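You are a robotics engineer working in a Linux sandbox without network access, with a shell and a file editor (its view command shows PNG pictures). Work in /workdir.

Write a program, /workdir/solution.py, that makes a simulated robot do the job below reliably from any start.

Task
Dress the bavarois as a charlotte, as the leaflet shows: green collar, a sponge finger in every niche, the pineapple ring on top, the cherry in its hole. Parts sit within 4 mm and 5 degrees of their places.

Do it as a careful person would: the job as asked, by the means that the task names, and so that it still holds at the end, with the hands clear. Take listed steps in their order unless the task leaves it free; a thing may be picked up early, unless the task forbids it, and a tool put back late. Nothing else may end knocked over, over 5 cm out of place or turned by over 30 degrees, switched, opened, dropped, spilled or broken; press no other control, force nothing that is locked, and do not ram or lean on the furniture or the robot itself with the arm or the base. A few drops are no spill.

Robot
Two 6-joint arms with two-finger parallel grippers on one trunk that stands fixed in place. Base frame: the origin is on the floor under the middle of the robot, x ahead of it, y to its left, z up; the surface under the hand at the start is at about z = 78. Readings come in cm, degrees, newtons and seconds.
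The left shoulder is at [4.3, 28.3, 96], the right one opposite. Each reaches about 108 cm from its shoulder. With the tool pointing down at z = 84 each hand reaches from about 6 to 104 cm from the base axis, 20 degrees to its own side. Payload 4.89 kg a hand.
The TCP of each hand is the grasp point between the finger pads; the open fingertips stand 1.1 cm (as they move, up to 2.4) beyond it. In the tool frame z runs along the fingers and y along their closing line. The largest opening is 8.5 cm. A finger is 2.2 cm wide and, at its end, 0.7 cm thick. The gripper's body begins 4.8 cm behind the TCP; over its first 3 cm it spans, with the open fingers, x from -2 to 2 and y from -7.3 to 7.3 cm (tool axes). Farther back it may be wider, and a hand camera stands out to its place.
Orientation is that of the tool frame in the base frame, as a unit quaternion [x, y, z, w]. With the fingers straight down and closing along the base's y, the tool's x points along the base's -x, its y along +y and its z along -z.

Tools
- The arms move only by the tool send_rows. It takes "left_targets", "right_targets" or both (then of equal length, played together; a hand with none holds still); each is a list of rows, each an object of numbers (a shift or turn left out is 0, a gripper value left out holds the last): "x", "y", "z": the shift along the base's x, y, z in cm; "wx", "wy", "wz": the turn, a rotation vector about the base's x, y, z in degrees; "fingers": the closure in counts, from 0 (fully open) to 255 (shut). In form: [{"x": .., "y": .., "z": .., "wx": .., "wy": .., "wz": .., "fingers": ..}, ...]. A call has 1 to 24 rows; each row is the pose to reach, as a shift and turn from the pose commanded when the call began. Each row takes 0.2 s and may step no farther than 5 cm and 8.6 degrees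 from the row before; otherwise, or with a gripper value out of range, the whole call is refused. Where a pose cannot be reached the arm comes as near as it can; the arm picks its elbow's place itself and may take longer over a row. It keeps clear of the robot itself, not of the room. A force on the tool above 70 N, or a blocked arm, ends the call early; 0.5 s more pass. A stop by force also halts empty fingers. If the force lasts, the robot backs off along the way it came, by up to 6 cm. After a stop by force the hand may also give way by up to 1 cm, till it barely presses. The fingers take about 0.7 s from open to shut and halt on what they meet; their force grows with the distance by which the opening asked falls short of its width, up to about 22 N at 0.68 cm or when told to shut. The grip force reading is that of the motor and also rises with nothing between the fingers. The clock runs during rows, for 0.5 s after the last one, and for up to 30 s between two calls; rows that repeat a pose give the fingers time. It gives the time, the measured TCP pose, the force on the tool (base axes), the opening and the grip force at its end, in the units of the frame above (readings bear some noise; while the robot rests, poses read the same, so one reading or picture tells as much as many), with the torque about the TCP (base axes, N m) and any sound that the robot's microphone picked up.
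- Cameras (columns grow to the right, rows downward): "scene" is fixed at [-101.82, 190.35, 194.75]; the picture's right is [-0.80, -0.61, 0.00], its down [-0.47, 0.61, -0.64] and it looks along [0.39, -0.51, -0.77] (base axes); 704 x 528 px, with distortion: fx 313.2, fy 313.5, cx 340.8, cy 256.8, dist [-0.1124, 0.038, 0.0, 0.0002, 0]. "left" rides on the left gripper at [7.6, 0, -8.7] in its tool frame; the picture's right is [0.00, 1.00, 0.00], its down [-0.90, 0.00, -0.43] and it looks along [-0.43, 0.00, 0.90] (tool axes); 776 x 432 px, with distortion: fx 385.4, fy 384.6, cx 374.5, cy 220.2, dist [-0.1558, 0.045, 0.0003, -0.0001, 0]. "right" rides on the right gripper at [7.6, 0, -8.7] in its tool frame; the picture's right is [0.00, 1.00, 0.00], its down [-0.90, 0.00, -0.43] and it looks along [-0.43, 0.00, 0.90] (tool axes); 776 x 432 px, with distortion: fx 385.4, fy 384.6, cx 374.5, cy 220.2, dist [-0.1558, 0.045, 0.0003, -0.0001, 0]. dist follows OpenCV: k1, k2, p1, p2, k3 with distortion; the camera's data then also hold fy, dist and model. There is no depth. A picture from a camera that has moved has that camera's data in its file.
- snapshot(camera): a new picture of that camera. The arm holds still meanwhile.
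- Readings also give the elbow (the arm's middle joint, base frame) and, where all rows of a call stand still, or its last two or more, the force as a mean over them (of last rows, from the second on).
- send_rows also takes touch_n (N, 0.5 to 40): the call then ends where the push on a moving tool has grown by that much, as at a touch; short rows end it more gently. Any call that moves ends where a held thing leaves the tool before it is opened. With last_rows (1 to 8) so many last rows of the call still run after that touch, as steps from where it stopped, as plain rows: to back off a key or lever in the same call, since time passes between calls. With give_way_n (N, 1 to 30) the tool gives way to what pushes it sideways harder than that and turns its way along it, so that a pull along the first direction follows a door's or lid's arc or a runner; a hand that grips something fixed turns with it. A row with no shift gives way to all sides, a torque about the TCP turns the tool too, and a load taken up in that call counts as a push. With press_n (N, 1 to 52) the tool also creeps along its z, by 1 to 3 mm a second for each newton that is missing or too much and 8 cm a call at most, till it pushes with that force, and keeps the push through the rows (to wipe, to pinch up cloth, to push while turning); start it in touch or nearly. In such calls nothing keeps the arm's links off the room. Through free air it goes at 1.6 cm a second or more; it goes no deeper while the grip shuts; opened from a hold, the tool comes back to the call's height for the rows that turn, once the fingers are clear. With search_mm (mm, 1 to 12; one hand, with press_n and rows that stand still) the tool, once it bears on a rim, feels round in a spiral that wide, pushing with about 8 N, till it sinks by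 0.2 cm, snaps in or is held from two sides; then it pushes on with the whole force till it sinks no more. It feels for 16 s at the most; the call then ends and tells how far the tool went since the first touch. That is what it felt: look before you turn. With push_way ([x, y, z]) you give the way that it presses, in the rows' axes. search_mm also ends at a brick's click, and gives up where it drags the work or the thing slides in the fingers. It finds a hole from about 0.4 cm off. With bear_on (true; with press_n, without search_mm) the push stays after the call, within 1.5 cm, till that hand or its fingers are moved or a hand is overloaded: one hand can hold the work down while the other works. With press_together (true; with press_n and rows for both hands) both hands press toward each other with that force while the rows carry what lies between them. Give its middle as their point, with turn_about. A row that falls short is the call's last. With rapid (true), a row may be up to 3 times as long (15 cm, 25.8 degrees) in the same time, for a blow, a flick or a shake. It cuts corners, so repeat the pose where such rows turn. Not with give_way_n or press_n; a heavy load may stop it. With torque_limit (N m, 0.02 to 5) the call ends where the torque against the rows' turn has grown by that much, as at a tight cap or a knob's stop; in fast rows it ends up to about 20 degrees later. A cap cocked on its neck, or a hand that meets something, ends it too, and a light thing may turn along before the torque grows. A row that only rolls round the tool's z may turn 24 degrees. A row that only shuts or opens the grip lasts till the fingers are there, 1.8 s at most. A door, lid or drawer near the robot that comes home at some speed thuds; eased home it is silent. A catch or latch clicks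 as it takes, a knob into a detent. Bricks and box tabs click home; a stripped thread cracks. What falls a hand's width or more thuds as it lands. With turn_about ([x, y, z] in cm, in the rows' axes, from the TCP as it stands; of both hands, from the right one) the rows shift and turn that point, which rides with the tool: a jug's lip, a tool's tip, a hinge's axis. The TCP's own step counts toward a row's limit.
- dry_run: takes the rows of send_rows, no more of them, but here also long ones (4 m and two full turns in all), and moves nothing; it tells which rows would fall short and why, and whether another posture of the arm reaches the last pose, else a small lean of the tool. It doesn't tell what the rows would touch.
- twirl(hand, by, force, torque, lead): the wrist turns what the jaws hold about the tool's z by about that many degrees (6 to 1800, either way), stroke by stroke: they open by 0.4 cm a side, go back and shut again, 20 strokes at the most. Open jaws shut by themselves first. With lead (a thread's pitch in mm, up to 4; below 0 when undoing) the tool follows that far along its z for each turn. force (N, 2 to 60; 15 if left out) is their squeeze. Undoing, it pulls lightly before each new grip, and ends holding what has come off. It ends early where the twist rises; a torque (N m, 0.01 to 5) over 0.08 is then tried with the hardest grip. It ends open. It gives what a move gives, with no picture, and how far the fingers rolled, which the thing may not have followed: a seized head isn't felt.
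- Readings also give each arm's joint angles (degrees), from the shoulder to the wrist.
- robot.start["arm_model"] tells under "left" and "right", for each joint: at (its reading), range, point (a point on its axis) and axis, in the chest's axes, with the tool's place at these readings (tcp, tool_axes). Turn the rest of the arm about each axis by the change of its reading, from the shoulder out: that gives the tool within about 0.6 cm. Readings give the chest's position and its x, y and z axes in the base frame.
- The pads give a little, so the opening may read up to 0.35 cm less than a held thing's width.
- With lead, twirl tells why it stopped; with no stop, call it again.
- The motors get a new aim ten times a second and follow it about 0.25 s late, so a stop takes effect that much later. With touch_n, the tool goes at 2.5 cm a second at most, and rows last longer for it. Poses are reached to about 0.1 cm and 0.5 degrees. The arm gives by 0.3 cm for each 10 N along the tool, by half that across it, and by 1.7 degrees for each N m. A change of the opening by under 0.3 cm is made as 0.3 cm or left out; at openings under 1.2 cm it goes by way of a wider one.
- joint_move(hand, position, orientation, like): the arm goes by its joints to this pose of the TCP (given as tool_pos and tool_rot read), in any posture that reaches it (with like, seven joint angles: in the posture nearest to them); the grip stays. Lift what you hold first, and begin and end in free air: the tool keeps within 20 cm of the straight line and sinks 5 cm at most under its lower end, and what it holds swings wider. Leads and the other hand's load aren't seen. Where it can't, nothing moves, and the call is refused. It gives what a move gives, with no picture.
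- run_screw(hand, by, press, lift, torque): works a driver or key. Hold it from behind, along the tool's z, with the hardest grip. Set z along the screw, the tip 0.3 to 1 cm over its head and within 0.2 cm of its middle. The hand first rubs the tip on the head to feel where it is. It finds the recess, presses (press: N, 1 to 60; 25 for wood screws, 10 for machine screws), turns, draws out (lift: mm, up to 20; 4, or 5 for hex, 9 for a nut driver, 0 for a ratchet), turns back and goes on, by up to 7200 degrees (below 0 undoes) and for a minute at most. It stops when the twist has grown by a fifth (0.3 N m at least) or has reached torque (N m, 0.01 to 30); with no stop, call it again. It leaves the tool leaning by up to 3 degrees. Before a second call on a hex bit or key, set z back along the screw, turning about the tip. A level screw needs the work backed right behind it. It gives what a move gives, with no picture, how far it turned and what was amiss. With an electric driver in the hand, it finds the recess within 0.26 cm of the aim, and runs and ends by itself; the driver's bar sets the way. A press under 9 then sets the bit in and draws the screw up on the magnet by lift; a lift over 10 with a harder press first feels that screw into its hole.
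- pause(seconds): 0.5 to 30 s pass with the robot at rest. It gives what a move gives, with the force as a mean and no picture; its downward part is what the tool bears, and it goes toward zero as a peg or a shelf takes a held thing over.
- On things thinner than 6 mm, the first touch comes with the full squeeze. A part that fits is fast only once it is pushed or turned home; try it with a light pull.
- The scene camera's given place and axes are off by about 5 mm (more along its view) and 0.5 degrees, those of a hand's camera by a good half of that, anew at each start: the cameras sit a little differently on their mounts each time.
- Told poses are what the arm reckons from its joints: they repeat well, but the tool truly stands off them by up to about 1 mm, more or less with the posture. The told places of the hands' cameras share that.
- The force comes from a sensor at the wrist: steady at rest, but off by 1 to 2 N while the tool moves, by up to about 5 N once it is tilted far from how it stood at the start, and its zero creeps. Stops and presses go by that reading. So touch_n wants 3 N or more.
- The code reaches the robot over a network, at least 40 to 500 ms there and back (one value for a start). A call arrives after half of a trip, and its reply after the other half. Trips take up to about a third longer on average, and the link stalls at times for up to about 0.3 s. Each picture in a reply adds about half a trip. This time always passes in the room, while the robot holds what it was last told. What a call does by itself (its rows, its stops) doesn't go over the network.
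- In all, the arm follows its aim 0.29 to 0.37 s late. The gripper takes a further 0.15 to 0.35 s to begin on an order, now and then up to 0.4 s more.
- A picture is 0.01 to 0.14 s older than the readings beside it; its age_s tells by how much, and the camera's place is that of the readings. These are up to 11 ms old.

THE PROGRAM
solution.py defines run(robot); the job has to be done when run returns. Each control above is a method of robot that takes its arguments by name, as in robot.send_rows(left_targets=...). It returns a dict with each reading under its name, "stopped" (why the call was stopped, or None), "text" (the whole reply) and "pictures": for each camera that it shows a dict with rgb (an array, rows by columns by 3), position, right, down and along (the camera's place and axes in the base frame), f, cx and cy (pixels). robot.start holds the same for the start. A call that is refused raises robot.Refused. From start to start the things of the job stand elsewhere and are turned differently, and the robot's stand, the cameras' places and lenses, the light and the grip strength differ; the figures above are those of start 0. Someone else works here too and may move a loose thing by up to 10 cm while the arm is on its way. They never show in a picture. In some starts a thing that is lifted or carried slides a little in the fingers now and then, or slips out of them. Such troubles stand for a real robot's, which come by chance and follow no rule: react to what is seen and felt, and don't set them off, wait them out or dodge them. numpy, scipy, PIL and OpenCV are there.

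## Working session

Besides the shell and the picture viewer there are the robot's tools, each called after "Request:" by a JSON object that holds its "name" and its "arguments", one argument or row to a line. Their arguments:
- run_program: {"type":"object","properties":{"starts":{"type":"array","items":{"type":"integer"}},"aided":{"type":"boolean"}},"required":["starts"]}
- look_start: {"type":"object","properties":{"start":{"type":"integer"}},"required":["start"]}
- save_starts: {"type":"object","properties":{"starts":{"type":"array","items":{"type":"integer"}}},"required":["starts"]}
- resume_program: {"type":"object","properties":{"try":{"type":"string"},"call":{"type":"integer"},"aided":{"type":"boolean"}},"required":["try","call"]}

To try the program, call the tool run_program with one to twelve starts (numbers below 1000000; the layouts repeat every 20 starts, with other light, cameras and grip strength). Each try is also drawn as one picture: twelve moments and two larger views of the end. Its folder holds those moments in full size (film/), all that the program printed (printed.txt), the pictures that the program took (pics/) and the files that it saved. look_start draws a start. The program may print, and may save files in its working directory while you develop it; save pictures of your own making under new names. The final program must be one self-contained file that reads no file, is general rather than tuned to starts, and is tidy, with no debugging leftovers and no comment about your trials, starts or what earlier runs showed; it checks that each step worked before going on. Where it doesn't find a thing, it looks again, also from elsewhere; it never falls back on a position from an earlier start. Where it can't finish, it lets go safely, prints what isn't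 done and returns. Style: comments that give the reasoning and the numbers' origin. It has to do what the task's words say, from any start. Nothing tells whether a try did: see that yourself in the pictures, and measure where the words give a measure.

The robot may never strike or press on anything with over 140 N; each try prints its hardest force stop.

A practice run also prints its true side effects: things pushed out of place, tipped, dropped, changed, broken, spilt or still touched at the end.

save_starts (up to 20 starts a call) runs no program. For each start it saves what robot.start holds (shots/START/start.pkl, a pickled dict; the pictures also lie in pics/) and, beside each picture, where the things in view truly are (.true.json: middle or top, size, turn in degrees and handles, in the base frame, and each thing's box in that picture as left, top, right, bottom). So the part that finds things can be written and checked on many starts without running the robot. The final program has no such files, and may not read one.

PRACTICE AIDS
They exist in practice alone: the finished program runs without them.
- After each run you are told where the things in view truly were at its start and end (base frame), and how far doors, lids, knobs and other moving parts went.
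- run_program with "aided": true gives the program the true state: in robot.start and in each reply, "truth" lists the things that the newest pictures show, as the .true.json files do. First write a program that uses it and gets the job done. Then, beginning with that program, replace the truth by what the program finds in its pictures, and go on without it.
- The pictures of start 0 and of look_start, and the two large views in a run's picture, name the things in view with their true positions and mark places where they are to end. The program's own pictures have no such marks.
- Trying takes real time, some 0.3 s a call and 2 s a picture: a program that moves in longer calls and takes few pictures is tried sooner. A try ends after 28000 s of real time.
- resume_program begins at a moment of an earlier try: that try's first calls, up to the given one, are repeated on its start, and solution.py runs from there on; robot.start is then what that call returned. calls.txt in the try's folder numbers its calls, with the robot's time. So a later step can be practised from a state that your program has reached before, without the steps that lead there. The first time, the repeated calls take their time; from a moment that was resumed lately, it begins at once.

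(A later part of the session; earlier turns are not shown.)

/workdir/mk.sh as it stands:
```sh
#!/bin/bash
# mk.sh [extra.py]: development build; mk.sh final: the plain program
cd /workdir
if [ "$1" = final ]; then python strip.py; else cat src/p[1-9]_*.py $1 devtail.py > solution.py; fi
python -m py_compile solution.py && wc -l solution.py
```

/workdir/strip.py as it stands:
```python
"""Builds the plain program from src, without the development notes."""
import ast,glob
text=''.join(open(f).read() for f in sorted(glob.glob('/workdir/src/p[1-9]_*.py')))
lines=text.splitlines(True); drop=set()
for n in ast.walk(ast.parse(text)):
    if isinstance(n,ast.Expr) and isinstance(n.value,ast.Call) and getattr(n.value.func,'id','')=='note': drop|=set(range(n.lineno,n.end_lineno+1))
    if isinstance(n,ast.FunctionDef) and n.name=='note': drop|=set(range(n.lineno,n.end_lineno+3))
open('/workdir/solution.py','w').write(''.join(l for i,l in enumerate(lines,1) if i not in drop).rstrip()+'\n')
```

```bash
cd /workdir && ./mk.sh final && wc -l solution.py && cat chk.py && cat ends.py && sed -n 1,200p solution.py
```

```text
1441 solution.py
1441 solution.py
import numpy as np,sys
def chk(name,s):
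    # dish x y yaw | 10 x (x y yaw) | collar x y | ring x y | cherry x y
    P=[np.array(p.split(),float) for p in s.split('|')]; c=P[0][:2]; F=P[1].reshape(-1,3); o=[]; ks=set()
    for x,y,w in F:
        k=round((np.degrees(np.arctan2(y-c[1],x-c[0]))-P[0][2])/36); ks.add(k%10); b=P[0][2]+36*k
        o.append((np.hypot(*((x,y)-c-5.75*np.array([np.cos(np.radians(b)),np.sin(np.radians(b))]))),abs((w-b)%180-90)))
    print(name,'niches',len(ks),'finger max',np.max(o,0).round(2),'collar/ring/cherry',[round(float(np.hypot(*(p-c))),2) for p in P[2:]])
for l in sys.stdin:
    if ':' in l: chk(*l.split(':'))
"""A sheet of each try's last close picture of the cherry (from above) and one from the side."""
import cv2,glob,sys,numpy as np
ims=[]
for d in sorted(glob.glob(f'runs/{sys.argv[1]}_*')):
    fs=sorted(glob.glob(d+'/pics/*_right.png'))
    a=cv2.imread(fs[-1])[:, 160:592]; b=cv2.imread(fs[-3])[120:320,275:475]
    im=np.hstack([cv2.resize(a,(240,240),interpolation=cv2.INTER_AREA),cv2.resize(b,(240,240),interpolation=cv2.INTER_CUBIC)])
    im=(255*(im/255.)**0.75).astype(np.uint8); cv2.putText(im,d.split('start')[1],(4,18),0,0.6,(255,255,255),2); ims.append(im)
while len(ims)%3: ims.append(ims[0]*0)
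cv2.imwrite('a.png',np.vstack([np.hstack(ims[i:i+3]) for i in range(0,len(ims),3)]))
"""Dress a bavarois as a charlotte.

The steps follow the leaflet: collar, pineapple ring, ten sponge fingers, cherry.
Things are found by colour in the hand cameras' pictures and then measured by
fitting their outlines to the edges seen there.  Lengths are in cm, angles in
degrees, forces in N, and places in the base frame unless said otherwise.
"""
from collections import namedtuple

import cv2
import numpy as np
from scipy.spatial.transform import Rotation

# ----------------------------------------------------------------------------
# The kit, as measured in the hand cameras' pictures.  Heights count from a
# thing's foot for dish and holder, and from its middle for the parts.
# ----------------------------------------------------------------------------
TABLE_Z = 78.0                  # as the robot's description gives it; refined by the dish
PLATE_R, PLATE_Z = 8.95, 0.9
WALL_R, WALL_Z = 7.6, 3.4       # the low wall that takes the collar
LEDGE_Z = 2.8                   # the collar's seat; the niches' pockets open in it
POCKET_OUT, POCKET_HALF, POCKET_Z = 6.5, 1.4, 0.9
NICHE_R, NICHES = 5.75, 10
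CREAM_R, CREAM_EDGE_Z, CREAM_Z = 5.02, 6.67, 6.9   # the bavarois: flats, outline, top
COLLAR_IN, COLLAR_OUT, COLLAR_H = 6.8, 7.05, 2.2
RING_IN, RING_OUT, RING_H = 1.22, 3.68, 1.2
SPONGE_W, SPONGE_T, SPONGE_H = 2.6, 1.2, 8.5
SPONGE_DOME = 1.4               # a sponge finger's top is round, its foot cut flat
CHERRY_R, CHERRY_H = 1.1, 2.0    # it has a flat foot and a dimpled cap
BOARD_SIZE = (26.65, 16.65, 1.0)
HOLDER_SIZE = (23.2, 10.4, 3.0)
SLOT_Z = 0.8
SLOTS = [(4.6 * i, 2.8 * j) for i in range(-2, 3) for j in (-1, 1)]

X, Y, Z = np.eye(3)


# ----------------------------------------------------------------------------
# Geometry
# ----------------------------------------------------------------------------
def turn(vector):
    """The rotation matrix of a rotation vector in degrees."""
    return Rotation.from_rotvec(np.asarray(vector, float), degrees=True).as_matrix()


def turn_of(matrix):
    return Rotation.from_matrix(matrix).as_rotvec(degrees=True)


def unit(vector):
    return vector / (np.linalg.norm(vector, axis=-1, keepdims=True) + 1e-12)


def wrap(angle, period=360.0):
    return (angle + period / 2) % period - period / 2


def bearing(vector):
    return float(np.degrees(np.arctan2(vector[1], vector[0])))


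def swing(source, target):
    """The shortest turn that takes one direction to another."""
    axis = np.cross(source, target)
    angle = np.degrees(np.arctan2(np.linalg.norm(axis), np.dot(source, target)))
    return turn(angle * unit(axis if axis.any() else np.cross(source, [0.6, 0.8, 0.0])))


def circle(radius, z, count):
    angle = np.linspace(0, 2 * np.pi, count, endpoint=False)
    return np.c_[radius * np.cos(angle), radius * np.sin(angle), np.full(count, z)]


def corners(xs, ys, zs):
    return np.array([(x, y, z) for x in xs for y in ys for z in zs], float)


class Pose:
    """A place p and axes R; calling it takes points from its frame to its parent's."""

    def __init__(self, p=(0, 0, 0), R=np.eye(3)):
        self.p, self.R = np.array(p, float), np.array(R, float)

    def __call__(self, points):
        return np.asarray(points, float) @ self.R.T + self.p

    def __matmul__(self, other):
        return Pose(self(other.p), self.R @ other.R)

    def inverse(self):
        return Pose(-self.p @ self.R, self.R.T)

    def moved(self, shift, rotation=(0, 0, 0)):
        """Shifted and turned about its own origin, both in the parent's axes."""
        return Pose(self.p + shift, turn(rotation) @ self.R)

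    def raised(self, height):
        return self.moved(height * Z)

    @property
    def axis(self):
        return self.R[:, 2]

    @property
    def tilt(self):
        return float(np.degrees(np.arccos(np.clip(self.R[2, 2], -1, 1))))

    @property
    def yaw(self):
        return bearing(self.R[:, 0])


def pointing_down(yaw=0.0, pitch=0.0):
    """Tool axes.  At yaw 0 the jaws close along y and the camera is on the robot's
    side; a positive pitch swings the fingers away from the camera's side."""
    return turn(yaw * Z) @ turn(-pitch * Y) @ turn(180 * Y)


def fingertip(opening):
    """How far the fingertips stand beyond the TCP: they swing on 5.75 cm links,
    from 1.1 cm when open to 2.45 cm when nearly shut."""
    return np.sqrt(5.75 ** 2 - (opening / 2 - 0.56) ** 2) - 3.3


def jaw_solids(opening):
    """Convex solids in the tool frame that hold the jaws and their links."""
    half, tip = opening / 2, fingertip(opening)
    pad = np.vstack([corners((-1.1, 1.1), (half, half + 0.7), (tip,)),
                     corners((-1.1, 1.1), (half, half + 1.4), (tip - 1.2, tip - 3.6))])
    links = np.vstack([corners((-1.4, 1.4), (half, half + 2.9), (tip - 3.6, tip - 5.0)),
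                       corners((-2.0, 2.0), (0.5, min(half + 5.4, 7.3)), (-5.5,))])
    return [solid * (1, side, 1) for solid in (pad, links) for side in (1, -1)]


# ----------------------------------------------------------------------------
# Pictures
# ----------------------------------------------------------------------------
# Colours are told by a = (R - G) / mean and b = (G - B) / mean, which shadows
# leave alone.  The table's wood serves as the grey card and is brought to WOOD.
# HUES gives (a, b) for the kit's pale materials, read off pictures so balanced.
WOOD = np.array([1.22, 1.06, 0.72])
TABLE_PATCH = corners(range(56, 80), range(-35, 25), (TABLE_Z,))    # well clear of the floor
HUES = {"wood": (0.16, 0.34), "grey": (0.01, 0.09), "cream": (0.05, 0.35),
        "slate": (-0.15, -0.05), "teal": (-0.27, 0.03), "sponge": (0.30, 0.52)}


def camera_pose(picture):
    axes = np.array([picture["right"], picture["down"], picture["along"]], float).T
    return Pose(picture["position"], Rotation.from_matrix(axes).as_matrix())


class Camera:
    """What is known of one hand's camera."""

    def __init__(self, picture, tool):
        self.on_tool = tool.inverse() @ camera_pose(picture)   # as told
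        self.error = Pose()                                    # of that, found on the dish
        self.woods = []

    def gains(self, pixels):
        """White balance, from the wood among these pixels and those of earlier pictures."""
        r, g, b = np.log(pixels + 2).T
        wood = pixels[(abs(r - g - 0.16) < 0.13) & (abs(g - b - 0.45) < 0.2) & (pixels[:, 0] < 245)]
        if len(wood) > 100:
            self.woods.append(np.median(wood / wood.mean(1, keepdims=True), 0))
        return WOOD / np.median(self.woods, 0) if self.woods else np.ones(3)


class View:
    """One picture, with where it was taken from and its colour maps."""

    def __init__(self, picture, camera, opening):
        self.camera = camera
        self.told = camera_pose(picture)
        self.tool = self.told @ camera.on_tool.inverse()
        self.focal = np.array([picture["f"], picture.get("fy", picture["f"])])
        self.centre = np.array([picture["cx"], picture["cy"]])
        self.dist = picture.get("dist", np.zeros(5))
        rgb = cv2.GaussianBlur(np.float32(picture["rgb"]), (0, 0), 0.8)
        self.size = rgb.shape[:2]
        self.blind = self.cover([self.tool(solid) for solid in jaw_solids(opening)], 5)
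        table = self.project(TABLE_PATCH)
        columns, rows = np.int32(table[self.unhidden(table)]).T
        rgb = rgb * np.float32(camera.gains(rgb[rows, columns])) + 3.0   # 3 tames the grain
        mean = rgb.mean(2)
        self.a = (rgb[..., 0] - rgb[..., 1]) / mean
        self.b = (rgb[..., 1] - rgb[..., 2]) / mean
        self.light = np.log(mean)
        self.cues = {}

    @property
    def eye(self):
        return self.told @ self.camera.error

    def project(self, points):
        q = self.eye.inverse()(points)
        x, y = np.moveaxis(q[..., :2] / np.maximum(q[..., 2:], 0.5), -1, 0)
        k1, k2, p1, p2, k3 = self.dist
        rr = np.minimum(x * x + y * y, 3.0)      # the lens model means nothing farther out
        gain = 1 + rr * (k1 + rr * (k2 + rr * k3))
```

Request:
{"name": "run_program", "arguments": {
  "starts": [300,301,302,303,304,305,306,307,308,309]
}}

```text
start 300: the program ran to its end; ended at 780 s after 447 calls; force stops 0; side effects: none; picture: runs/029_start300/film.png
truly, at the start (base frame, cm): bavarois dish middle [65.2, -5.4, 81.4], turned -91.0 degrees; sponge finger middle [55.5, 27.1, 83.0], turned -82.0 degrees; sponge finger middle [56.2, 22.6, 83.0], turned -82.0 degrees; sponge finger middle [56.8, 18.0, 83.0], turned -82.0 degrees; sponge finger middle [57.5, 13.5, 83.0], turned -82.0 degrees; sponge finger middle [58.2, 8.9, 83.0], turned -82.0 degrees; sponge finger middle [61.1, 27.9, 83.0], turned -82.0 degrees; sponge finger middle [61.7, 23.4, 83.0], turned -82.0 degrees; sponge finger middle [62.4, 18.8, 83.0], turned -82.0 degrees; sponge finger middle [63.0, 14.3, 83.0], turned -82.0 degrees; sponge finger middle [63.7, 9.7, 83.0], turned -82.0 degrees; green collar middle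 [64.3, -43.1, 79.9], turned 75.0 degrees; pineapple ring middle [66.0, -22.6, 79.6], turned 84.0 degrees; cocktail cherry middle [49.1, -4.7, 79.0], turned 137.0 degrees; biscuit holder middle [59.6, 18.4, 79.5], turned -82.0 degrees; kitchen scale tare button middle [75.4, 21.5, 79.9], slid to -0.0 (shut 0.0, open 0.2)
truly, at the end (base frame, cm): bavarois dish middle [65.2, -5.1, 81.4], turned -91.0 degrees; sponge finger middle [70.6, -6.9, 83.1], turned -109.0 degrees; sponge finger middle [68.6, -0.5, 83.1], turned -37.0 degrees; sponge finger middle [61.8, -0.3, 83.1], turned -145.0 degrees; sponge finger middle [59.5, -6.9, 83.1], turned -73.0 degrees; sponge finger middle [61.6, -9.8, 83.1], turned -37.0 degrees; sponge finger middle [65.1, -10.8, 83.1], turned -1.0 degrees; sponge finger middle [68.4, -9.9, 83.1], turned -146.0 degrees; sponge finger middle [70.7, -3.5, 83.1], turned -73.0 degrees; sponge finger middle [65.3, 0.7, 83.1], turned -1.0 degrees; sponge finger middle [59.7, -3.1, 83.1], turned -109.0 degrees; green collar middle [65.3, -5.2, 81.9], turned 74.0 degrees; pineapple ring middle [65.1, -5.1, 85.5], turned 84.0 degrees; cocktail cherry middle [65.1, -5.1, 85.9], turned 135.0 degrees; garnish board middle [60.0, -32.9, 78.5], turned -95.0 degrees; biscuit holder middle [59.6, 18.4, 79.5], turned -82.0 degrees
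truly, parts that move: kitchen scale tare button slides from 0 (shut) to 2 (open) mm: -0 at the start, -0 to -0 on the way, -0 at the end; blender speed dial turns from 0 (shut) to 135 (open) degrees: 0 at the start, 0 to 0 on the way, 0 at the end
All parts are on the charlotte.

start 301: the program ran to its end; ended at 932 s after 477 calls; force stops 0; side effects: none; picture: runs/029_start301/film.png
truly, at the start (base frame, cm): bavarois dish middle [63.7, -2.9, 81.4], turned -93.0 degrees; sponge finger middle [57.4, 31.6, 83.0], turned -95.0 degrees; sponge finger middle [57.0, 27.1, 83.0], turned -95.0 degrees; sponge finger middle [56.6, 22.5, 83.0], turned -95.0 degrees; sponge finger middle [56.2, 17.9, 83.0], turned -95.0 degrees; sponge finger middle [55.8, 13.3, 83.0], turned -95.0 degrees; sponge finger middle [62.9, 31.2, 83.0], turned -95.0 degrees; sponge finger middle [62.5, 26.6, 83.0], turned -95.0 degrees; sponge finger middle [62.2, 22.0, 83.0], turned -95.0 degrees; sponge finger middle [61.8, 17.4, 83.0], turned -95.0 degrees; sponge finger middle [61.4, 12.8, 83.0], turned -95.0 degrees; green collar middle [56.5, -42.1, 80.1], turned -37.0 degrees; pineapple ring middle [62.6, -21.7, 79.6], turned -96.0 degrees; cocktail cherry middle [46.2, 2.8, 79.0], turned -44.0 degrees; biscuit holder middle [59.4, 22.2, 79.5], turned -95.0 degrees; kitchen scale tare button middle [75.4, 26.5, 79.9], slid to -0.0 (shut 0.0, open 0.2)
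truly, at the end (base frame, cm): bavarois dish middle [57.6, 0.0, 81.4], turned -93.0 degrees; sponge finger middle [60.8, -4.7, 83.1], turned -147.0 degrees; sponge finger middle [63.1, 1.5, 83.1], turned -75.0 degrees; sponge finger middle [57.8, 5.9, 83.1], turned -3.0 degrees; sponge finger middle [52.1, 2.2, 83.1], turned -110.0 degrees; sponge finger middle [53.9, -4.5, 83.1], turned -38.0 degrees; sponge finger middle [57.2, -5.6, 83.1], turned -3.0 degrees; sponge finger middle [63.0, -2.0, 83.1], turned -110.0 degrees; sponge finger middle [61.2, 4.6, 83.1], turned -38.0 degrees; sponge finger middle [54.3, 4.8, 83.1], turned -146.0 degrees; sponge finger middle [51.9, -1.5, 83.1], turned -75.0 degrees; green collar middle [57.5, 0.0, 81.9], turned -36.0 degrees; pineapple ring middle [57.5, 0.0, 85.5], turned -96.0 degrees; cocktail cherry middle [57.7, 0.0, 85.9], turned -45.0 degrees; garnish board middle [58.2, -30.1, 78.5], turned -96.0 degrees; biscuit holder middle [59.4, 22.2, 79.5], turned -95.0 degrees
truly, parts that move: kitchen scale tare button slides from 0 (shut) to 2 (open) mm: -0 at the start, -0 to -0 on the way, -0 at the end; blender speed dial turns from 0 (shut) to 135 (open) degrees: 0 at the start, 0 to 0 on the way, 0 at the end
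left camera: the pictures of the dish do not agree
All parts are on the charlotte.

start 302: the program ran to its end; ended at 1268 s after 642 calls; force stops 0; side effects: none; picture: runs/029_start302/film.png
truly, at the start (base frame, cm): bavarois dish middle [71.0, -2.0, 81.4], turned -85.0 degrees; sponge finger middle [66.7, 31.7, 83.0], turned -90.0 degrees; sponge finger middle [66.7, 27.1, 83.0], turned -90.0 degrees; sponge finger middle [66.7, 22.5, 83.0], turned -90.0 degrees; sponge finger middle [66.7, 17.9, 83.0], turned -90.0 degrees; sponge finger middle [66.7, 13.3, 83.0], turned -90.0 degrees; sponge finger middle [72.3, 31.7, 83.0], turned -90.0 degrees; sponge finger middle [72.3, 27.1, 83.0], turned -90.0 degrees; sponge finger middle [72.3, 22.5, 83.0], turned -90.0 degrees; sponge finger middle [72.3, 17.9, 83.0], turned -90.0 degrees; sponge finger middle [72.3, 13.3, 83.0], turned -90.0 degrees; green collar middle [66.4, -40.1, 80.1], turned -37.0 degrees; pineapple ring middle [79.6, -20.9, 79.2], turned 164.0 degrees; cocktail cherry middle [57.4, -20.6, 79.0], turned 6.0 degrees; biscuit holder middle [69.5, 22.5, 79.5], turned -90.0 degrees; garnish board middle [68.9, -28.9, 78.5], turned -91.0 degrees
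truly, at the end (base frame, cm): bavarois dish middle [71.0, -1.9, 81.4], turned -85.0 degrees; sponge finger middle [76.7, -3.1, 83.1], turned -103.0 degrees; sponge finger middle [74.0, 3.1, 83.1], turned -31.0 degrees; sponge finger middle [67.3, 2.5, 83.1], turned -139.0 degrees; sponge finger middle [65.7, -4.2, 83.1], turned -66.0 degrees; sponge finger middle [68.2, -6.8, 83.1], turned -31.0 degrees; sponge finger middle [71.7, -7.5, 83.1], turned -175.0 degrees; sponge finger middle [74.9, -6.1, 83.1], turned -139.0 degrees; sponge finger middle [76.4, 0.4, 83.1], turned -66.0 degrees; sponge finger middle [70.6, 3.9, 83.1], turned -175.0 degrees; sponge finger middle [65.5, -0.5, 83.1], turned -103.0 degrees; green collar middle [71.1, -1.8, 81.9], turned -37.0 degrees; pineapple ring middle [71.1, -1.9, 85.5], turned 165.0 degrees; cocktail cherry middle [71.2, -1.9, 85.9], turned 99.0 degrees; garnish board middle [68.9, -28.9, 78.5], turned -91.0 degrees; biscuit holder middle [69.5, 22.5, 79.5], turned -90.0 degrees
truly, parts that move: kitchen scale tare button slides from 0 (shut) to 2 (open) mm: -0 at the start, -0 to -0 on the way, -0 at the end; blender speed dial turns from 0 (shut) to 135 (open) degrees: 0 at the start, 0 to 0 on the way, 0 at the end
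All parts are on the charlotte.

start 303: the program ran to its end; ended at 863 s after 469 calls; force stops 0; side effects: none; picture: runs/029_start303/film.png
truly, at the start (base frame, cm): bavarois dish middle [71.3, 0.2, 81.4], turned -90.0 degrees; sponge finger middle [66.7, 31.7, 83.0], turned -90.0 degrees; sponge finger middle [66.7, 27.1, 83.0], turned -90.0 degrees; sponge finger middle [66.7, 22.5, 83.0], turned -90.0 degrees; sponge finger middle [66.7, 17.9, 83.0], turned -90.0 degrees; sponge finger middle [66.7, 13.3, 83.0], turned -90.0 degrees; sponge finger middle [72.3, 31.7, 83.0], turned -90.0 degrees; sponge finger middle [72.3, 27.1, 83.0], turned -90.0 degrees; sponge finger middle [72.3, 22.5, 83.0], turned -90.0 degrees; sponge finger middle [72.3, 17.9, 83.0], turned -90.0 degrees; sponge finger middle [72.3, 13.3, 83.0], turned -90.0 degrees; green collar middle [74.1, -40.5, 80.0], turned -7.0 degrees; pineapple ring middle [78.4, -21.9, 79.6], turned -77.0 degrees; cocktail cherry middle [58.0, -20.4, 79.0], turned -102.0 degrees; biscuit holder middle [69.5, 22.5, 79.5], turned -90.0 degrees; garnish board middle [70.6, -27.3, 78.5], turned -84.0 degrees
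truly, at the end (base frame, cm): bavarois dish middle [71.3, 0.4, 81.4], turned -90.0 degrees; sponge finger middle [76.8, -1.2, 83.1], turned -108.0 degrees; sponge finger middle [74.7, 5.0, 83.1], turned -36.0 degrees; sponge finger middle [67.9, 5.1, 83.1], turned -144.0 degrees; sponge finger middle [65.7, -1.3, 83.1], turned -72.0 degrees; sponge finger middle [67.9, -4.2, 83.1], turned -36.0 degrees; sponge finger middle [71.4, -5.3, 83.1], turned 0.0 degrees; sponge finger middle [74.7, -4.2, 83.1], turned -144.0 degrees; sponge finger middle [76.7, 2.2, 83.1], turned -72.0 degrees; sponge finger middle [71.4, 6.2, 83.1], turned 0.0 degrees; sponge finger middle [65.8, 2.3, 83.1], turned -108.0 degrees; green collar middle [71.3, 0.4, 81.9], turned -7.0 degrees; pineapple ring middle [71.2, 0.4, 85.5], turned -76.0 degrees; cocktail cherry middle [71.2, 0.4, 85.9], turned -100.0 degrees; biscuit holder middle [69.5, 22.5, 79.5], turned -90.0 degrees
truly, parts that move: kitchen scale tare button slides from 0 (shut) to 2 (open) mm: -0 at the start, -0 to -0 on the way, -0 at the end; blender speed dial turns from 0 (shut) to 135 (open) degrees: 0 at the start, 0 to 0 on the way, 0 at the end; pulse button slides from 0 (shut) to 3 (open) mm: -0 at the start, -0 to -0 on the way, -0 at the end
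All parts are on the charlotte.

start 304: the program ran to its end; ended at 917 s after 472 calls; force stops 0; side effects: none; picture: runs/029_start304/film.png
truly, at the start (base frame, cm): bavarois dish middle [58.5, -6.5, 81.4], turned -90.0 degrees; sponge finger middle [51.7, 26.7, 83.0], turned -90.0 degrees; sponge finger middle [51.7, 22.1, 83.0], turned -90.0 degrees; sponge finger middle [51.7, 17.5, 83.0], turned -90.0 degrees; sponge finger middle [51.7, 12.9, 83.0], turned -90.0 degrees; sponge finger middle [51.7, 8.3, 83.0], turned -90.0 degrees; sponge finger middle [57.3, 26.7, 83.0], turned -90.0 degrees; sponge finger middle [57.3, 22.1, 83.0], turned -90.0 degrees; sponge finger middle [57.3, 17.5, 83.0], turned -90.0 degrees; sponge finger middle [57.3, 12.9, 83.0], turned -90.0 degrees; sponge finger middle [57.3, 8.3, 83.0], turned -90.0 degrees; green collar middle [47.6, -37.4, 80.1], turned 180.0 degrees; pineapple ring middle [54.9, -24.0, 79.6], turned 95.0 degrees; cocktail cherry middle [46.5, -10.7, 79.0], turned 55.0 degrees; kitchen scale tare button middle [70.4, 21.5, 79.9], slid to -0.0 (shut 0.0, open 0.2); garnish board middle [51.1, -35.0, 78.5], turned -88.0 degrees
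truly, at the end (base frame, cm): bavarois dish middle [58.5, -6.5, 81.4], turned -90.0 degrees; sponge finger middle [62.0, -11.2, 83.1], turned -144.0 degrees; sponge finger middle [64.1, -4.6, 83.1], turned -72.0 degrees; sponge finger middle [55.0, -1.7, 83.1], turned -144.0 degrees; sponge finger middle [53.1, -8.1, 83.1], turned -72.0 degrees; sponge finger middle [55.1, -11.2, 83.1], turned -36.0 degrees; sponge finger middle [58.6, -12.2, 83.1], turned 180.0 degrees; sponge finger middle [64.0, -8.2, 83.1], turned -108.0 degrees; sponge finger middle [62.1, -1.8, 83.1], turned -35.0 degrees; sponge finger middle [58.6, -0.6, 83.1], turned -180.0 degrees; sponge finger middle [52.8, -4.7, 83.1], turned -108.0 degrees; green collar middle [58.5, -6.5, 81.9], turned 180.0 degrees; pineapple ring middle [58.5, -6.6, 85.5], turned 96.0 degrees; cocktail cherry middle [58.6, -6.5, 85.9], turned 56.0 degrees; garnish board middle [51.1, -35.0, 78.5], turned -88.0 degrees; biscuit holder middle [54.5, 17.5, 79.5], turned -90.0 degrees
truly, parts that move: kitchen scale tare button slides from 0 (shut) to 2 (open) mm: -0 at the start, -0 to -0 on the way, -0 at the end
All parts are on the charlotte.

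start 305: the program ran to its end; ended at 873 s after 455 calls; force stops 0; side effects: none; picture: runs/029_start305/film.png
truly, at the start (base frame, cm): bavarois dish middle [62.2, -6.3, 81.4], turned -99.0 degrees; sponge finger middle [56.6, 27.1, 83.0], turned -88.0 degrees; sponge finger middle [56.7, 22.5, 83.0], turned -88.0 degrees; sponge finger middle [56.9, 17.9, 83.0], turned -88.0 degrees; sponge finger middle [57.0, 13.3, 83.0], turned -88.0 degrees; sponge finger middle [57.2, 8.7, 83.0], turned -88.0 degrees; sponge finger middle [62.2, 27.2, 83.0], turned -88.0 degrees; sponge finger middle [62.3, 22.6, 83.0], turned -88.0 degrees; sponge finger middle [62.5, 18.1, 83.0], turned -88.0 degrees; sponge finger middle [62.6, 13.5, 83.0], turned -88.0 degrees; sponge finger middle [62.8, 8.9, 83.0], turned -88.0 degrees; green collar middle [59.6, -44.9, 80.1], turned -106.0 degrees; pineapple ring middle [68.7, -26.7, 79.6], turned -49.0 degrees; cocktail cherry middle [53.2, -23.7, 80.0], turned -45.0 degrees; biscuit holder middle [59.7, 18.0, 79.5], turned -88.0 degrees; garnish board middle [60.2, -35.3, 78.5], turned -89.0 degrees
truly, at the end (base frame, cm): bavarois dish middle [62.3, -6.1, 81.4], turned -99.0 degrees; sponge finger middle [67.4, -8.6, 83.1], turned -117.0 degrees; sponge finger middle [66.4, -2.0, 83.1], turned -45.0 degrees; sponge finger middle [59.7, -1.0, 83.1], turned -153.0 degrees; sponge finger middle [56.5, -7.0, 83.1], turned -81.0 degrees; sponge finger middle [58.1, -10.2, 83.1], turned -45.0 degrees; sponge finger middle [61.4, -11.8, 83.1], turned -9.0 degrees; sponge finger middle [64.9, -11.2, 83.1], turned -153.0 degrees; sponge finger middle [68.0, -5.2, 83.1], turned -81.0 degrees;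 sponge finger middle [63.2, -0.4, 83.1], turned -9.0 degrees; sponge finger middle [57.1, -3.4, 83.1], turned -117.0 degrees; green collar middle [62.4, -6.1, 81.9], turned -108.0 degrees; pineapple ring middle [62.3, -6.0, 85.5], turned -33.0 degrees; cocktail cherry middle [62.3, -6.1, 85.9], turned -45.0 degrees; garnish board middle [60.2, -35.3, 78.5], turned -89.0 degrees; biscuit holder middle [59.7, 18.0, 79.5], turned -88.0 degrees
truly, parts that move: blender speed dial turns from 0 (shut) to 135 (open) degrees: 0 at the start, 0 to 0 on the way, 0 at the end; kitchen scale tare button slides from 0 (shut) to 2 (open) mm: -0 at the start, -0 to -0 on the way, -0 at the end
All parts are on the charlotte.

start 306: the program ran to its end; ended at 818 s after 471 calls; force stops 0; side effects: none; picture: runs/029_start306/film.png
truly, at the start (base frame, cm): bavarois dish middle [56.9, 4.4, 81.4], turned -88.0 degrees; sponge finger middle [51.9, 36.4, 83.0], turned -91.0 degrees; sponge finger middle [51.8, 31.8, 83.0], turned -91.0 degrees; sponge finger middle [51.8, 27.2, 83.0], turned -91.0 degrees; sponge finger middle [51.7, 22.6, 83.0], turned -91.0 degrees; sponge finger middle [51.6, 18.0, 83.0], turned -91.0 degrees; sponge finger middle [57.5, 36.3, 83.0], turned -91.0 degrees; sponge finger middle [57.4, 31.7, 83.0], turned -91.0 degrees; sponge finger middle [57.4, 27.1, 83.0], turned -91.0 degrees; sponge finger middle [57.3, 22.5, 83.0], turned -91.0 degrees; sponge finger middle [57.2, 17.9, 83.0], turned -91.0 degrees; green collar middle [59.1, -32.4, 80.1], turned -135.0 degrees; pineapple ring middle [60.8, -13.2, 79.6], turned -47.0 degrees; cocktail cherry middle [42.8, 8.0, 79.0], turned -83.0 degrees; biscuit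 holder middle [54.6, 27.2, 79.5], turned -91.0 degrees; garnish board middle [55.9, -22.9, 78.5], turned -81.0 degrees
truly, at the end (base frame, cm): bavarois dish middle [56.9, 4.6, 81.4], turned -88.0 degrees; sponge finger middle [60.6, 0.1, 83.1], turned -141.0 degrees; sponge finger middle [62.3, 6.6, 83.1], turned -70.0 degrees; sponge finger middle [56.7, 10.4, 83.1], turned -178.0 degrees; sponge finger middle [51.4, 6.3, 83.1], turned -106.0 degrees; sponge finger middle [53.8, -0.1, 83.1], turned -34.0 degrees; sponge finger middle [57.1, -1.1, 83.1], turned -178.0 degrees; sponge finger middle [62.6, 3.1, 83.1], turned -106.0 degrees; sponge finger middle [60.2, 9.4, 83.1], turned -34.0 degrees; sponge finger middle [53.4, 9.2, 83.1], turned -142.0 degrees; sponge finger middle [51.4, 2.6, 83.1], turned -70.0 degrees; green collar middle [57.0, 4.6, 81.9], turned -136.0 degrees; pineapple ring middle [56.9, 4.6, 85.5], turned -46.0 degrees; cocktail cherry middle [57.1, 4.6, 85.9], turned -81.0 degrees; biscuit holder middle [54.6, 27.2, 79.5], turned -91.0 degrees; garnish board middle [55.9, -22.9, 78.5], turned -81.0 degrees
truly, parts that move: blender speed dial turns from 0 (shut) to 135 (open) degrees: 0 at the start, 0 to 0 on the way, 0 at the end; kitchen scale tare button slides from 0 (shut) to 2 (open) mm: -0 at the start, -0 to -0 on the way, -0 at the end
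All parts are on the charlotte.

start 307: the program ran to its end; ended at 874 s after 468 calls; force stops 0; side effects: none; picture: runs/029_start307/film.png
truly, at the start (base frame, cm): bavarois dish middle [64.5, -11.1, 81.4], turned -90.0 degrees; sponge finger middle [56.7, 21.7, 83.0], turned -90.0 degrees; sponge finger middle [56.7, 17.1, 83.0], turned -90.0 degrees; sponge finger middle [56.7, 12.5, 83.0], turned -90.0 degrees; sponge finger middle [56.7, 7.9, 83.0], turned -90.0 degrees; sponge finger middle [56.7, 3.3, 83.0], turned -90.0 degrees; sponge finger middle [62.3, 21.7, 83.0], turned -90.0 degrees; sponge finger middle [62.3, 17.1, 83.0], turned -90.0 degrees; sponge finger middle [62.3, 12.5, 83.0], turned -90.0 degrees; sponge finger middle [62.3, 7.9, 83.0], turned -90.0 degrees; sponge finger middle [62.3, 3.3, 83.0], turned -90.0 degrees; green collar middle [53.9, -47.0, 79.9], turned 33.0 degrees; pineapple ring middle [51.8, -26.9, 79.6], turned -128.0 degrees; cocktail cherry middle [70.3, -28.1, 79.0], turned -9.0 degrees; biscuit holder middle [59.5, 12.5, 79.5], turned -90.0 degrees; garnish board middle [59.0, -37.5, 78.5], turned -90.0 degrees
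truly, at the end (base frame, cm): bavarois dish middle [64.5, -10.9, 81.4], turned -91.0 degrees; sponge finger middle [70.0, -12.7, 83.1], turned -108.0 degrees; sponge finger middle [67.9, -6.3, 83.1], turned -36.0 degrees; sponge finger middle [61.2, -6.1, 83.1], turned -144.0 degrees; sponge finger middle [59.0, -12.6, 83.1], turned -73.0 degrees; sponge finger middle [61.0, -15.6, 83.1], turned -37.0 degrees; sponge finger middle [64.5, -16.6, 83.1], turned 0.0 degrees; sponge finger middle [68.0, -15.5, 83.1], turned -144.0 degrees; sponge finger middle [70.1, -9.1, 83.1], turned -73.0 degrees; sponge finger middle [64.6, -5.2, 83.1], turned 0.0 degrees; sponge finger middle [59.0, -9.0, 83.1], turned -108.0 degrees; green collar middle [64.5, -10.9, 81.9], turned 33.0 degrees; pineapple ring middle [64.4, -10.9, 85.5], turned -129.0 degrees; cocktail cherry middle [64.5, -10.9, 85.9], turned -9.0 degrees; garnish board middle [59.0, -37.5, 78.5], turned -90.0 degrees; biscuit holder middle [59.5, 12.5, 79.5], turned -90.0 degrees
truly, parts that move: blender speed dial turns from 0 (shut) to 135 (open) degrees: 0 at the start, 0 to 0 on the way, 0 at the end; kitchen scale tare button slides from 0 (shut) to 2 (open) mm: -0 at the start, -0 to -0 on the way, -0 at the end
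All parts are on the charlotte.

start 308: the program ran to its end; ended at 881 s after 448 calls; force stops 0; side effects: none; picture: runs/029_start308/film.png
truly, at the start (base frame, cm): bavarois dish middle [63.3, -11.7, 81.4], turned -88.0 degrees; sponge finger middle [56.7, 21.7, 83.0], turned -90.0 degrees; sponge finger middle [56.7, 17.1, 83.0], turned -90.0 degrees; sponge finger middle [56.7, 12.5, 83.0], turned -90.0 degrees; sponge finger middle [56.7, 7.9, 83.0], turned -90.0 degrees; sponge finger middle [56.7, 3.3, 83.0], turned -90.0 degrees; sponge finger middle [62.3, 21.7, 83.0], turned -90.0 degrees; sponge finger middle [62.3, 17.1, 83.0], turned -90.0 degrees; sponge finger middle [62.3, 12.5, 83.0], turned -90.0 degrees; sponge finger middle [62.3, 7.9, 83.0], turned -90.0 degrees; sponge finger middle [62.3, 3.3, 83.0], turned -90.0 degrees; green collar middle [66.1, -45.5, 80.1], turned 101.0 degrees; pineapple ring middle [67.9, -28.9, 79.6], turned -119.0 degrees; cocktail cherry middle [49.8, -14.6, 79.0], turned 148.0 degrees; biscuit holder middle [59.5, 12.5, 79.5], turned -90.0 degrees; kitchen scale tare button middle [75.4, 16.5, 79.9], slid to -0.0 (shut 0.0, open 0.2)
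truly, at the end (base frame, cm): bavarois dish middle [63.3, -11.6, 81.4], turned -88.0 degrees; sponge finger middle [68.8, -13.2, 83.1], turned -107.0 degrees; sponge finger middle [66.6, -6.9, 83.1], turned -34.0 degrees; sponge finger middle [59.9, -6.9, 83.1], turned -142.0 degrees; sponge finger middle [57.9, -13.6, 83.1], turned -71.0 degrees; sponge finger middle [60.0, -16.3, 83.1], turned -35.0 degrees; sponge finger middle [63.6, -17.3, 83.1], turned -178.0 degrees; sponge finger middle [66.8, -16.1, 83.1], turned -143.0 degrees; sponge finger middle [68.9, -9.7, 83.1], turned -70.0 degrees; sponge finger middle [63.2, -5.9, 83.1], turned -178.0 degrees; sponge finger middle [57.7, -9.9, 83.1], turned -106.0 degrees; green collar middle [63.4, -11.6, 81.9], turned 100.0 degrees; pineapple ring middle [63.3, -11.6, 85.5], turned -119.0 degrees; cocktail cherry middle [63.4, -11.6, 85.9], turned 150.0 degrees; garnish board middle [61.5, -38.6, 78.5], turned -84.0 degrees; biscuit holder middle [59.5, 12.5, 79.5], turned -90.0 degrees
truly, parts that move: kitchen scale tare button slides from 0 (shut) to 2 (open) mm: -0 at the start, -0 to -0 on the way, -0 at the end
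All parts are on the charlotte.

start 309: the program ran to its end; ended at 1175 s after 681 calls; force stops 0; side effects: none; picture: runs/029_start309/film.png
truly, at the start (base frame, cm): bavarois dish middle [63.5, -1.5, 81.4], turned -90.0 degrees; sponge finger middle [56.7, 31.6, 83.0], turned -91.0 degrees; sponge finger middle [56.6, 27.0, 83.0], turned -91.0 degrees; sponge finger middle [56.5, 22.4, 83.0], turned -91.0 degrees; sponge finger middle [56.5, 17.8, 83.0], turned -91.0 degrees; sponge finger middle [56.4, 13.2, 83.0], turned -91.0 degrees; sponge finger middle [62.3, 31.5, 83.0], turned -91.0 degrees; sponge finger middle [62.2, 26.9, 83.0], turned -91.0 degrees; sponge finger middle [62.1, 22.3, 83.0], turned -91.0 degrees; sponge finger middle [62.1, 17.7, 83.0], turned -91.0 degrees; sponge finger middle [62.0, 13.1, 83.0], turned -91.0 degrees; green collar middle [62.0, -38.2, 80.1], turned 130.0 degrees; pineapple ring middle [48.6, 4.6, 78.6], turned 170.0 degrees; cocktail cherry middle [74.5, -19.4, 79.0], turned -68.0 degrees; garnish board middle [61.3, -29.5, 78.5], turned -100.0 degrees; biscuit holder middle [59.3, 22.3, 79.5], turned -91.0 degrees
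truly, at the end (base frame, cm): bavarois dish middle [63.5, -1.4, 81.4], turned -90.0 degrees; sponge finger middle [66.9, -6.2, 83.1], turned -144.0 degrees; sponge finger middle [69.0, 0.4, 83.1], turned -71.0 degrees; sponge finger middle [60.1, 3.4, 83.1], turned -144.0 degrees; sponge finger middle [57.9, -3.2, 83.1], turned -72.0 degrees; sponge finger middle [60.0, -6.0, 83.1], turned -36.0 degrees; sponge finger middle [63.5, -7.1, 83.1], turned 0.0 degrees; sponge finger middle [69.1, -3.3, 83.1], turned -108.0 degrees; sponge finger middle [66.9, 3.3, 83.1], turned -36.0 degrees; sponge finger middle [63.4, 4.4, 83.1], turned -180.0 degrees; sponge finger middle [58.0, 0.6, 83.1], turned -108.0 degrees; green collar middle [63.6, -1.4, 81.9], turned 129.0 degrees; pineapple ring middle [63.5, -1.3, 85.5], turned 169.0 degrees; cocktail cherry middle [63.5, -1.4, 85.9], turned -9.0 degrees; biscuit holder middle [59.3, 22.3, 79.5], turned -91.0 degrees; garnish board middle [61.3, -29.5, 78.5], turned -100.0 degrees
truly, parts that move: kitchen scale tare button slides from 0 (shut) to 2 (open) mm: -0 at the start, -0 to -0 on the way, -0 at the end; blender speed dial turns from 0 (shut) to 135 (open) degrees: 0 at the start, 0 to 0 on the way, 0 at the end; pulse button slides from 0 (shut) to 3 (open) mm: -0 at the start, -0 to -0 on the way, -0 at the end
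All parts are on the charlotte.
```

```bash
cd /workdir && cp solution.py final_029.py && python chk.py <<'E'
300:65.2 -5.1 -91|70.6 -6.9 -109 68.6 -0.5 -37 61.8 -0.3 -145 59.5 -6.9 -73 61.6 -9.8 -37 65.1 -10.8 -1 68.4 -9.9 -146 70.7 -3.5 -73 65.3 0.7 -1 59.7 -3.1 -109|65.3 -5.2|65.1 -5.1|65.1 -5.1
301:57.6 0 -93|60.8 -4.7 -147 63.1 1.5 -75 57.8 5.9 -3 52.1 2.2 -110 53.9 -4.5 -38 57.2 -5.6 -3 63 -2 -110 61.2 4.6 -38 54.3 4.8 -146 51.9 -1.5 -75|57.5 0|57.5 0|57.7 0
302:71 -1.9 -85|76.7 -3.1 -103 74 3.1 -31 67.3 2.5 -139 65.7 -4.2 -66 68.2 -6.8 -31 71.7 -7.5 -175 74.9 -6.1 -139 76.4 0.4 -66 70.6 3.9 -175 65.5 -0.5 -103|71.1 -1.8|71.1 -1.9|71.2 -1.9
303:71.3 0.4 -90|76.8 -1.2 -108 74.7 5 -36 67.9 5.1 -144 65.7 -1.3 -72 67.9 -4.2 -36 71.4 -5.3 0 74.7 -4.2 -144 76.7 2.2 -72 71.4 6.2 0 65.8 2.3 -108|71.3 0.4|71.2 0.4|71.2 0.4
304:58.5 -6.5 -90|62 -11.2 -144 64.1 -4.6 -72 55 -1.7 -144 53.1 -8.1 -72 55.1 -11.2 -36 58.6 -12.2 180 64 -8.2 -108 62.1 -1.8 -35 58.6 -0.6 -180 52.8 -4.7 -108|58.5 -6.5|58.5 -6.6|58.6 -6.5
305:62.3 -6.1 -99|67.4 -8.6 -117 66.4 -2 -45 59.7 -1 -153 56.5 -7 -81 58.1 -10.2 -45 61.4 -11.8 -9 64.9 -11.2 -153 68 -5.2 -81 63.2 -0.4 -9 57.1 -3.4 -117|62.4 -6.1|62.3 -6|62.3 -6.1
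306:56.9 4.6 -88|60.6 0.1 -141 62.3 6.6 -70 56.7 10.4 -178 51.4 6.3 -106 53.8 -0.1 -34 57.1 -1.1 -178 62.6 3.1 -106 60.2 9.4 -34 53.4 9.2 -142 51.4 2.6 -70|57 4.6|56.9 4.6|57.1 4.6
307:64.5 -10.9 -91|70 -12.7 -108 67.9 -6.3 -36 61.2 -6.1 -144 59 -12.6 -73 61 -15.6 -37 64.5 -16.6 0 68 -15.5 -144 70.1 -9.1 -73 64.6 -5.2 0 59 -9 -108|64.5 -10.9|64.4 -10.9|64.5 -10.9
308:63.3 -11.6 -88|68.8 -13.2 -107 66.6 -6.9 -34 59.9 -6.9 -142 57.9 -13.6 -71 60 -16.3 -35 63.6 -17.3 -178 66.8 -16.1 -143 68.9 -9.7 -70 63.2 -5.9 -178 57.7 -9.9 -106|63.4 -11.6|63.3 -11.6|63.4 -11.6
309:63.5 -1.4 -90|66.9 -6.2 -144 69 0.4 -71 60.1 3.4 -144 57.9 -3.2 -72 60 -6 -36 63.5 -7.1 0 69.1 -3.3 -108 66.9 3.3 -36 63.4 4.4 -180 58 0.6 -108|63.6 -1.4|63.5 -1.3|63.5 -1.4
E
python ends.py 029; for d in runs/029_*; do echo $d $(grep -ci -e thud -e 'left the' -e slip $d/calls.txt); done; ls runs/029_start302; head -5 runs/029_start302/calls.txt
```

```text
300 niches 10 finger max [0.23 1.  ] collar/ring/cherry [0.14, 0.1, 0.1]
301 niches 10 finger max [0.19 1.  ] collar/ring/cherry [0.1, 0.1, 0.1]
302 niches 10 finger max [0.24 1.  ] collar/ring/cherry [0.14, 0.1, 0.2]
303 niches 10 finger max [0.18 0.  ] collar/ring/cherry [0.0, 0.1, 0.1]
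304 niches 10 finger max [0.23 1.  ] collar/ring/cherry [0.0, 0.1, 0.1]
305 niches 10 finger max [0.14 0.  ] collar/ring/cherry [0.1, 0.1, 0.0]
306 niches 10 finger max [0.19 1.  ] collar/ring/cherry [0.1, 0.0, 0.2]
307 niches 10 finger max [0.23 1.  ] collar/ring/cherry [0.0, 0.1, 0.0]
308 niches 10 finger max [0.22 1.  ] collar/ring/cherry [0.1, 0.0, 0.1]
309 niches 10 finger max [0.23 1.  ] collar/ring/cherry [0.1, 0.1, 0.0]
runs/029_start300 0
runs/029_start301 0
runs/029_start302 0
runs/029_start303 0
runs/029_start304 0
runs/029_start305 0
runs/029_start306 0
runs/029_start307 0
runs/029_start308 0
runs/029_start309 0
calls.txt
film
film.png
pics
printed.txt
solution.py
1 3.2 s send_rows
2 5.8 s send_rows
3 7.3 s send_rows
4 7.6 s snapshot
5 11.2 s send_rows
```

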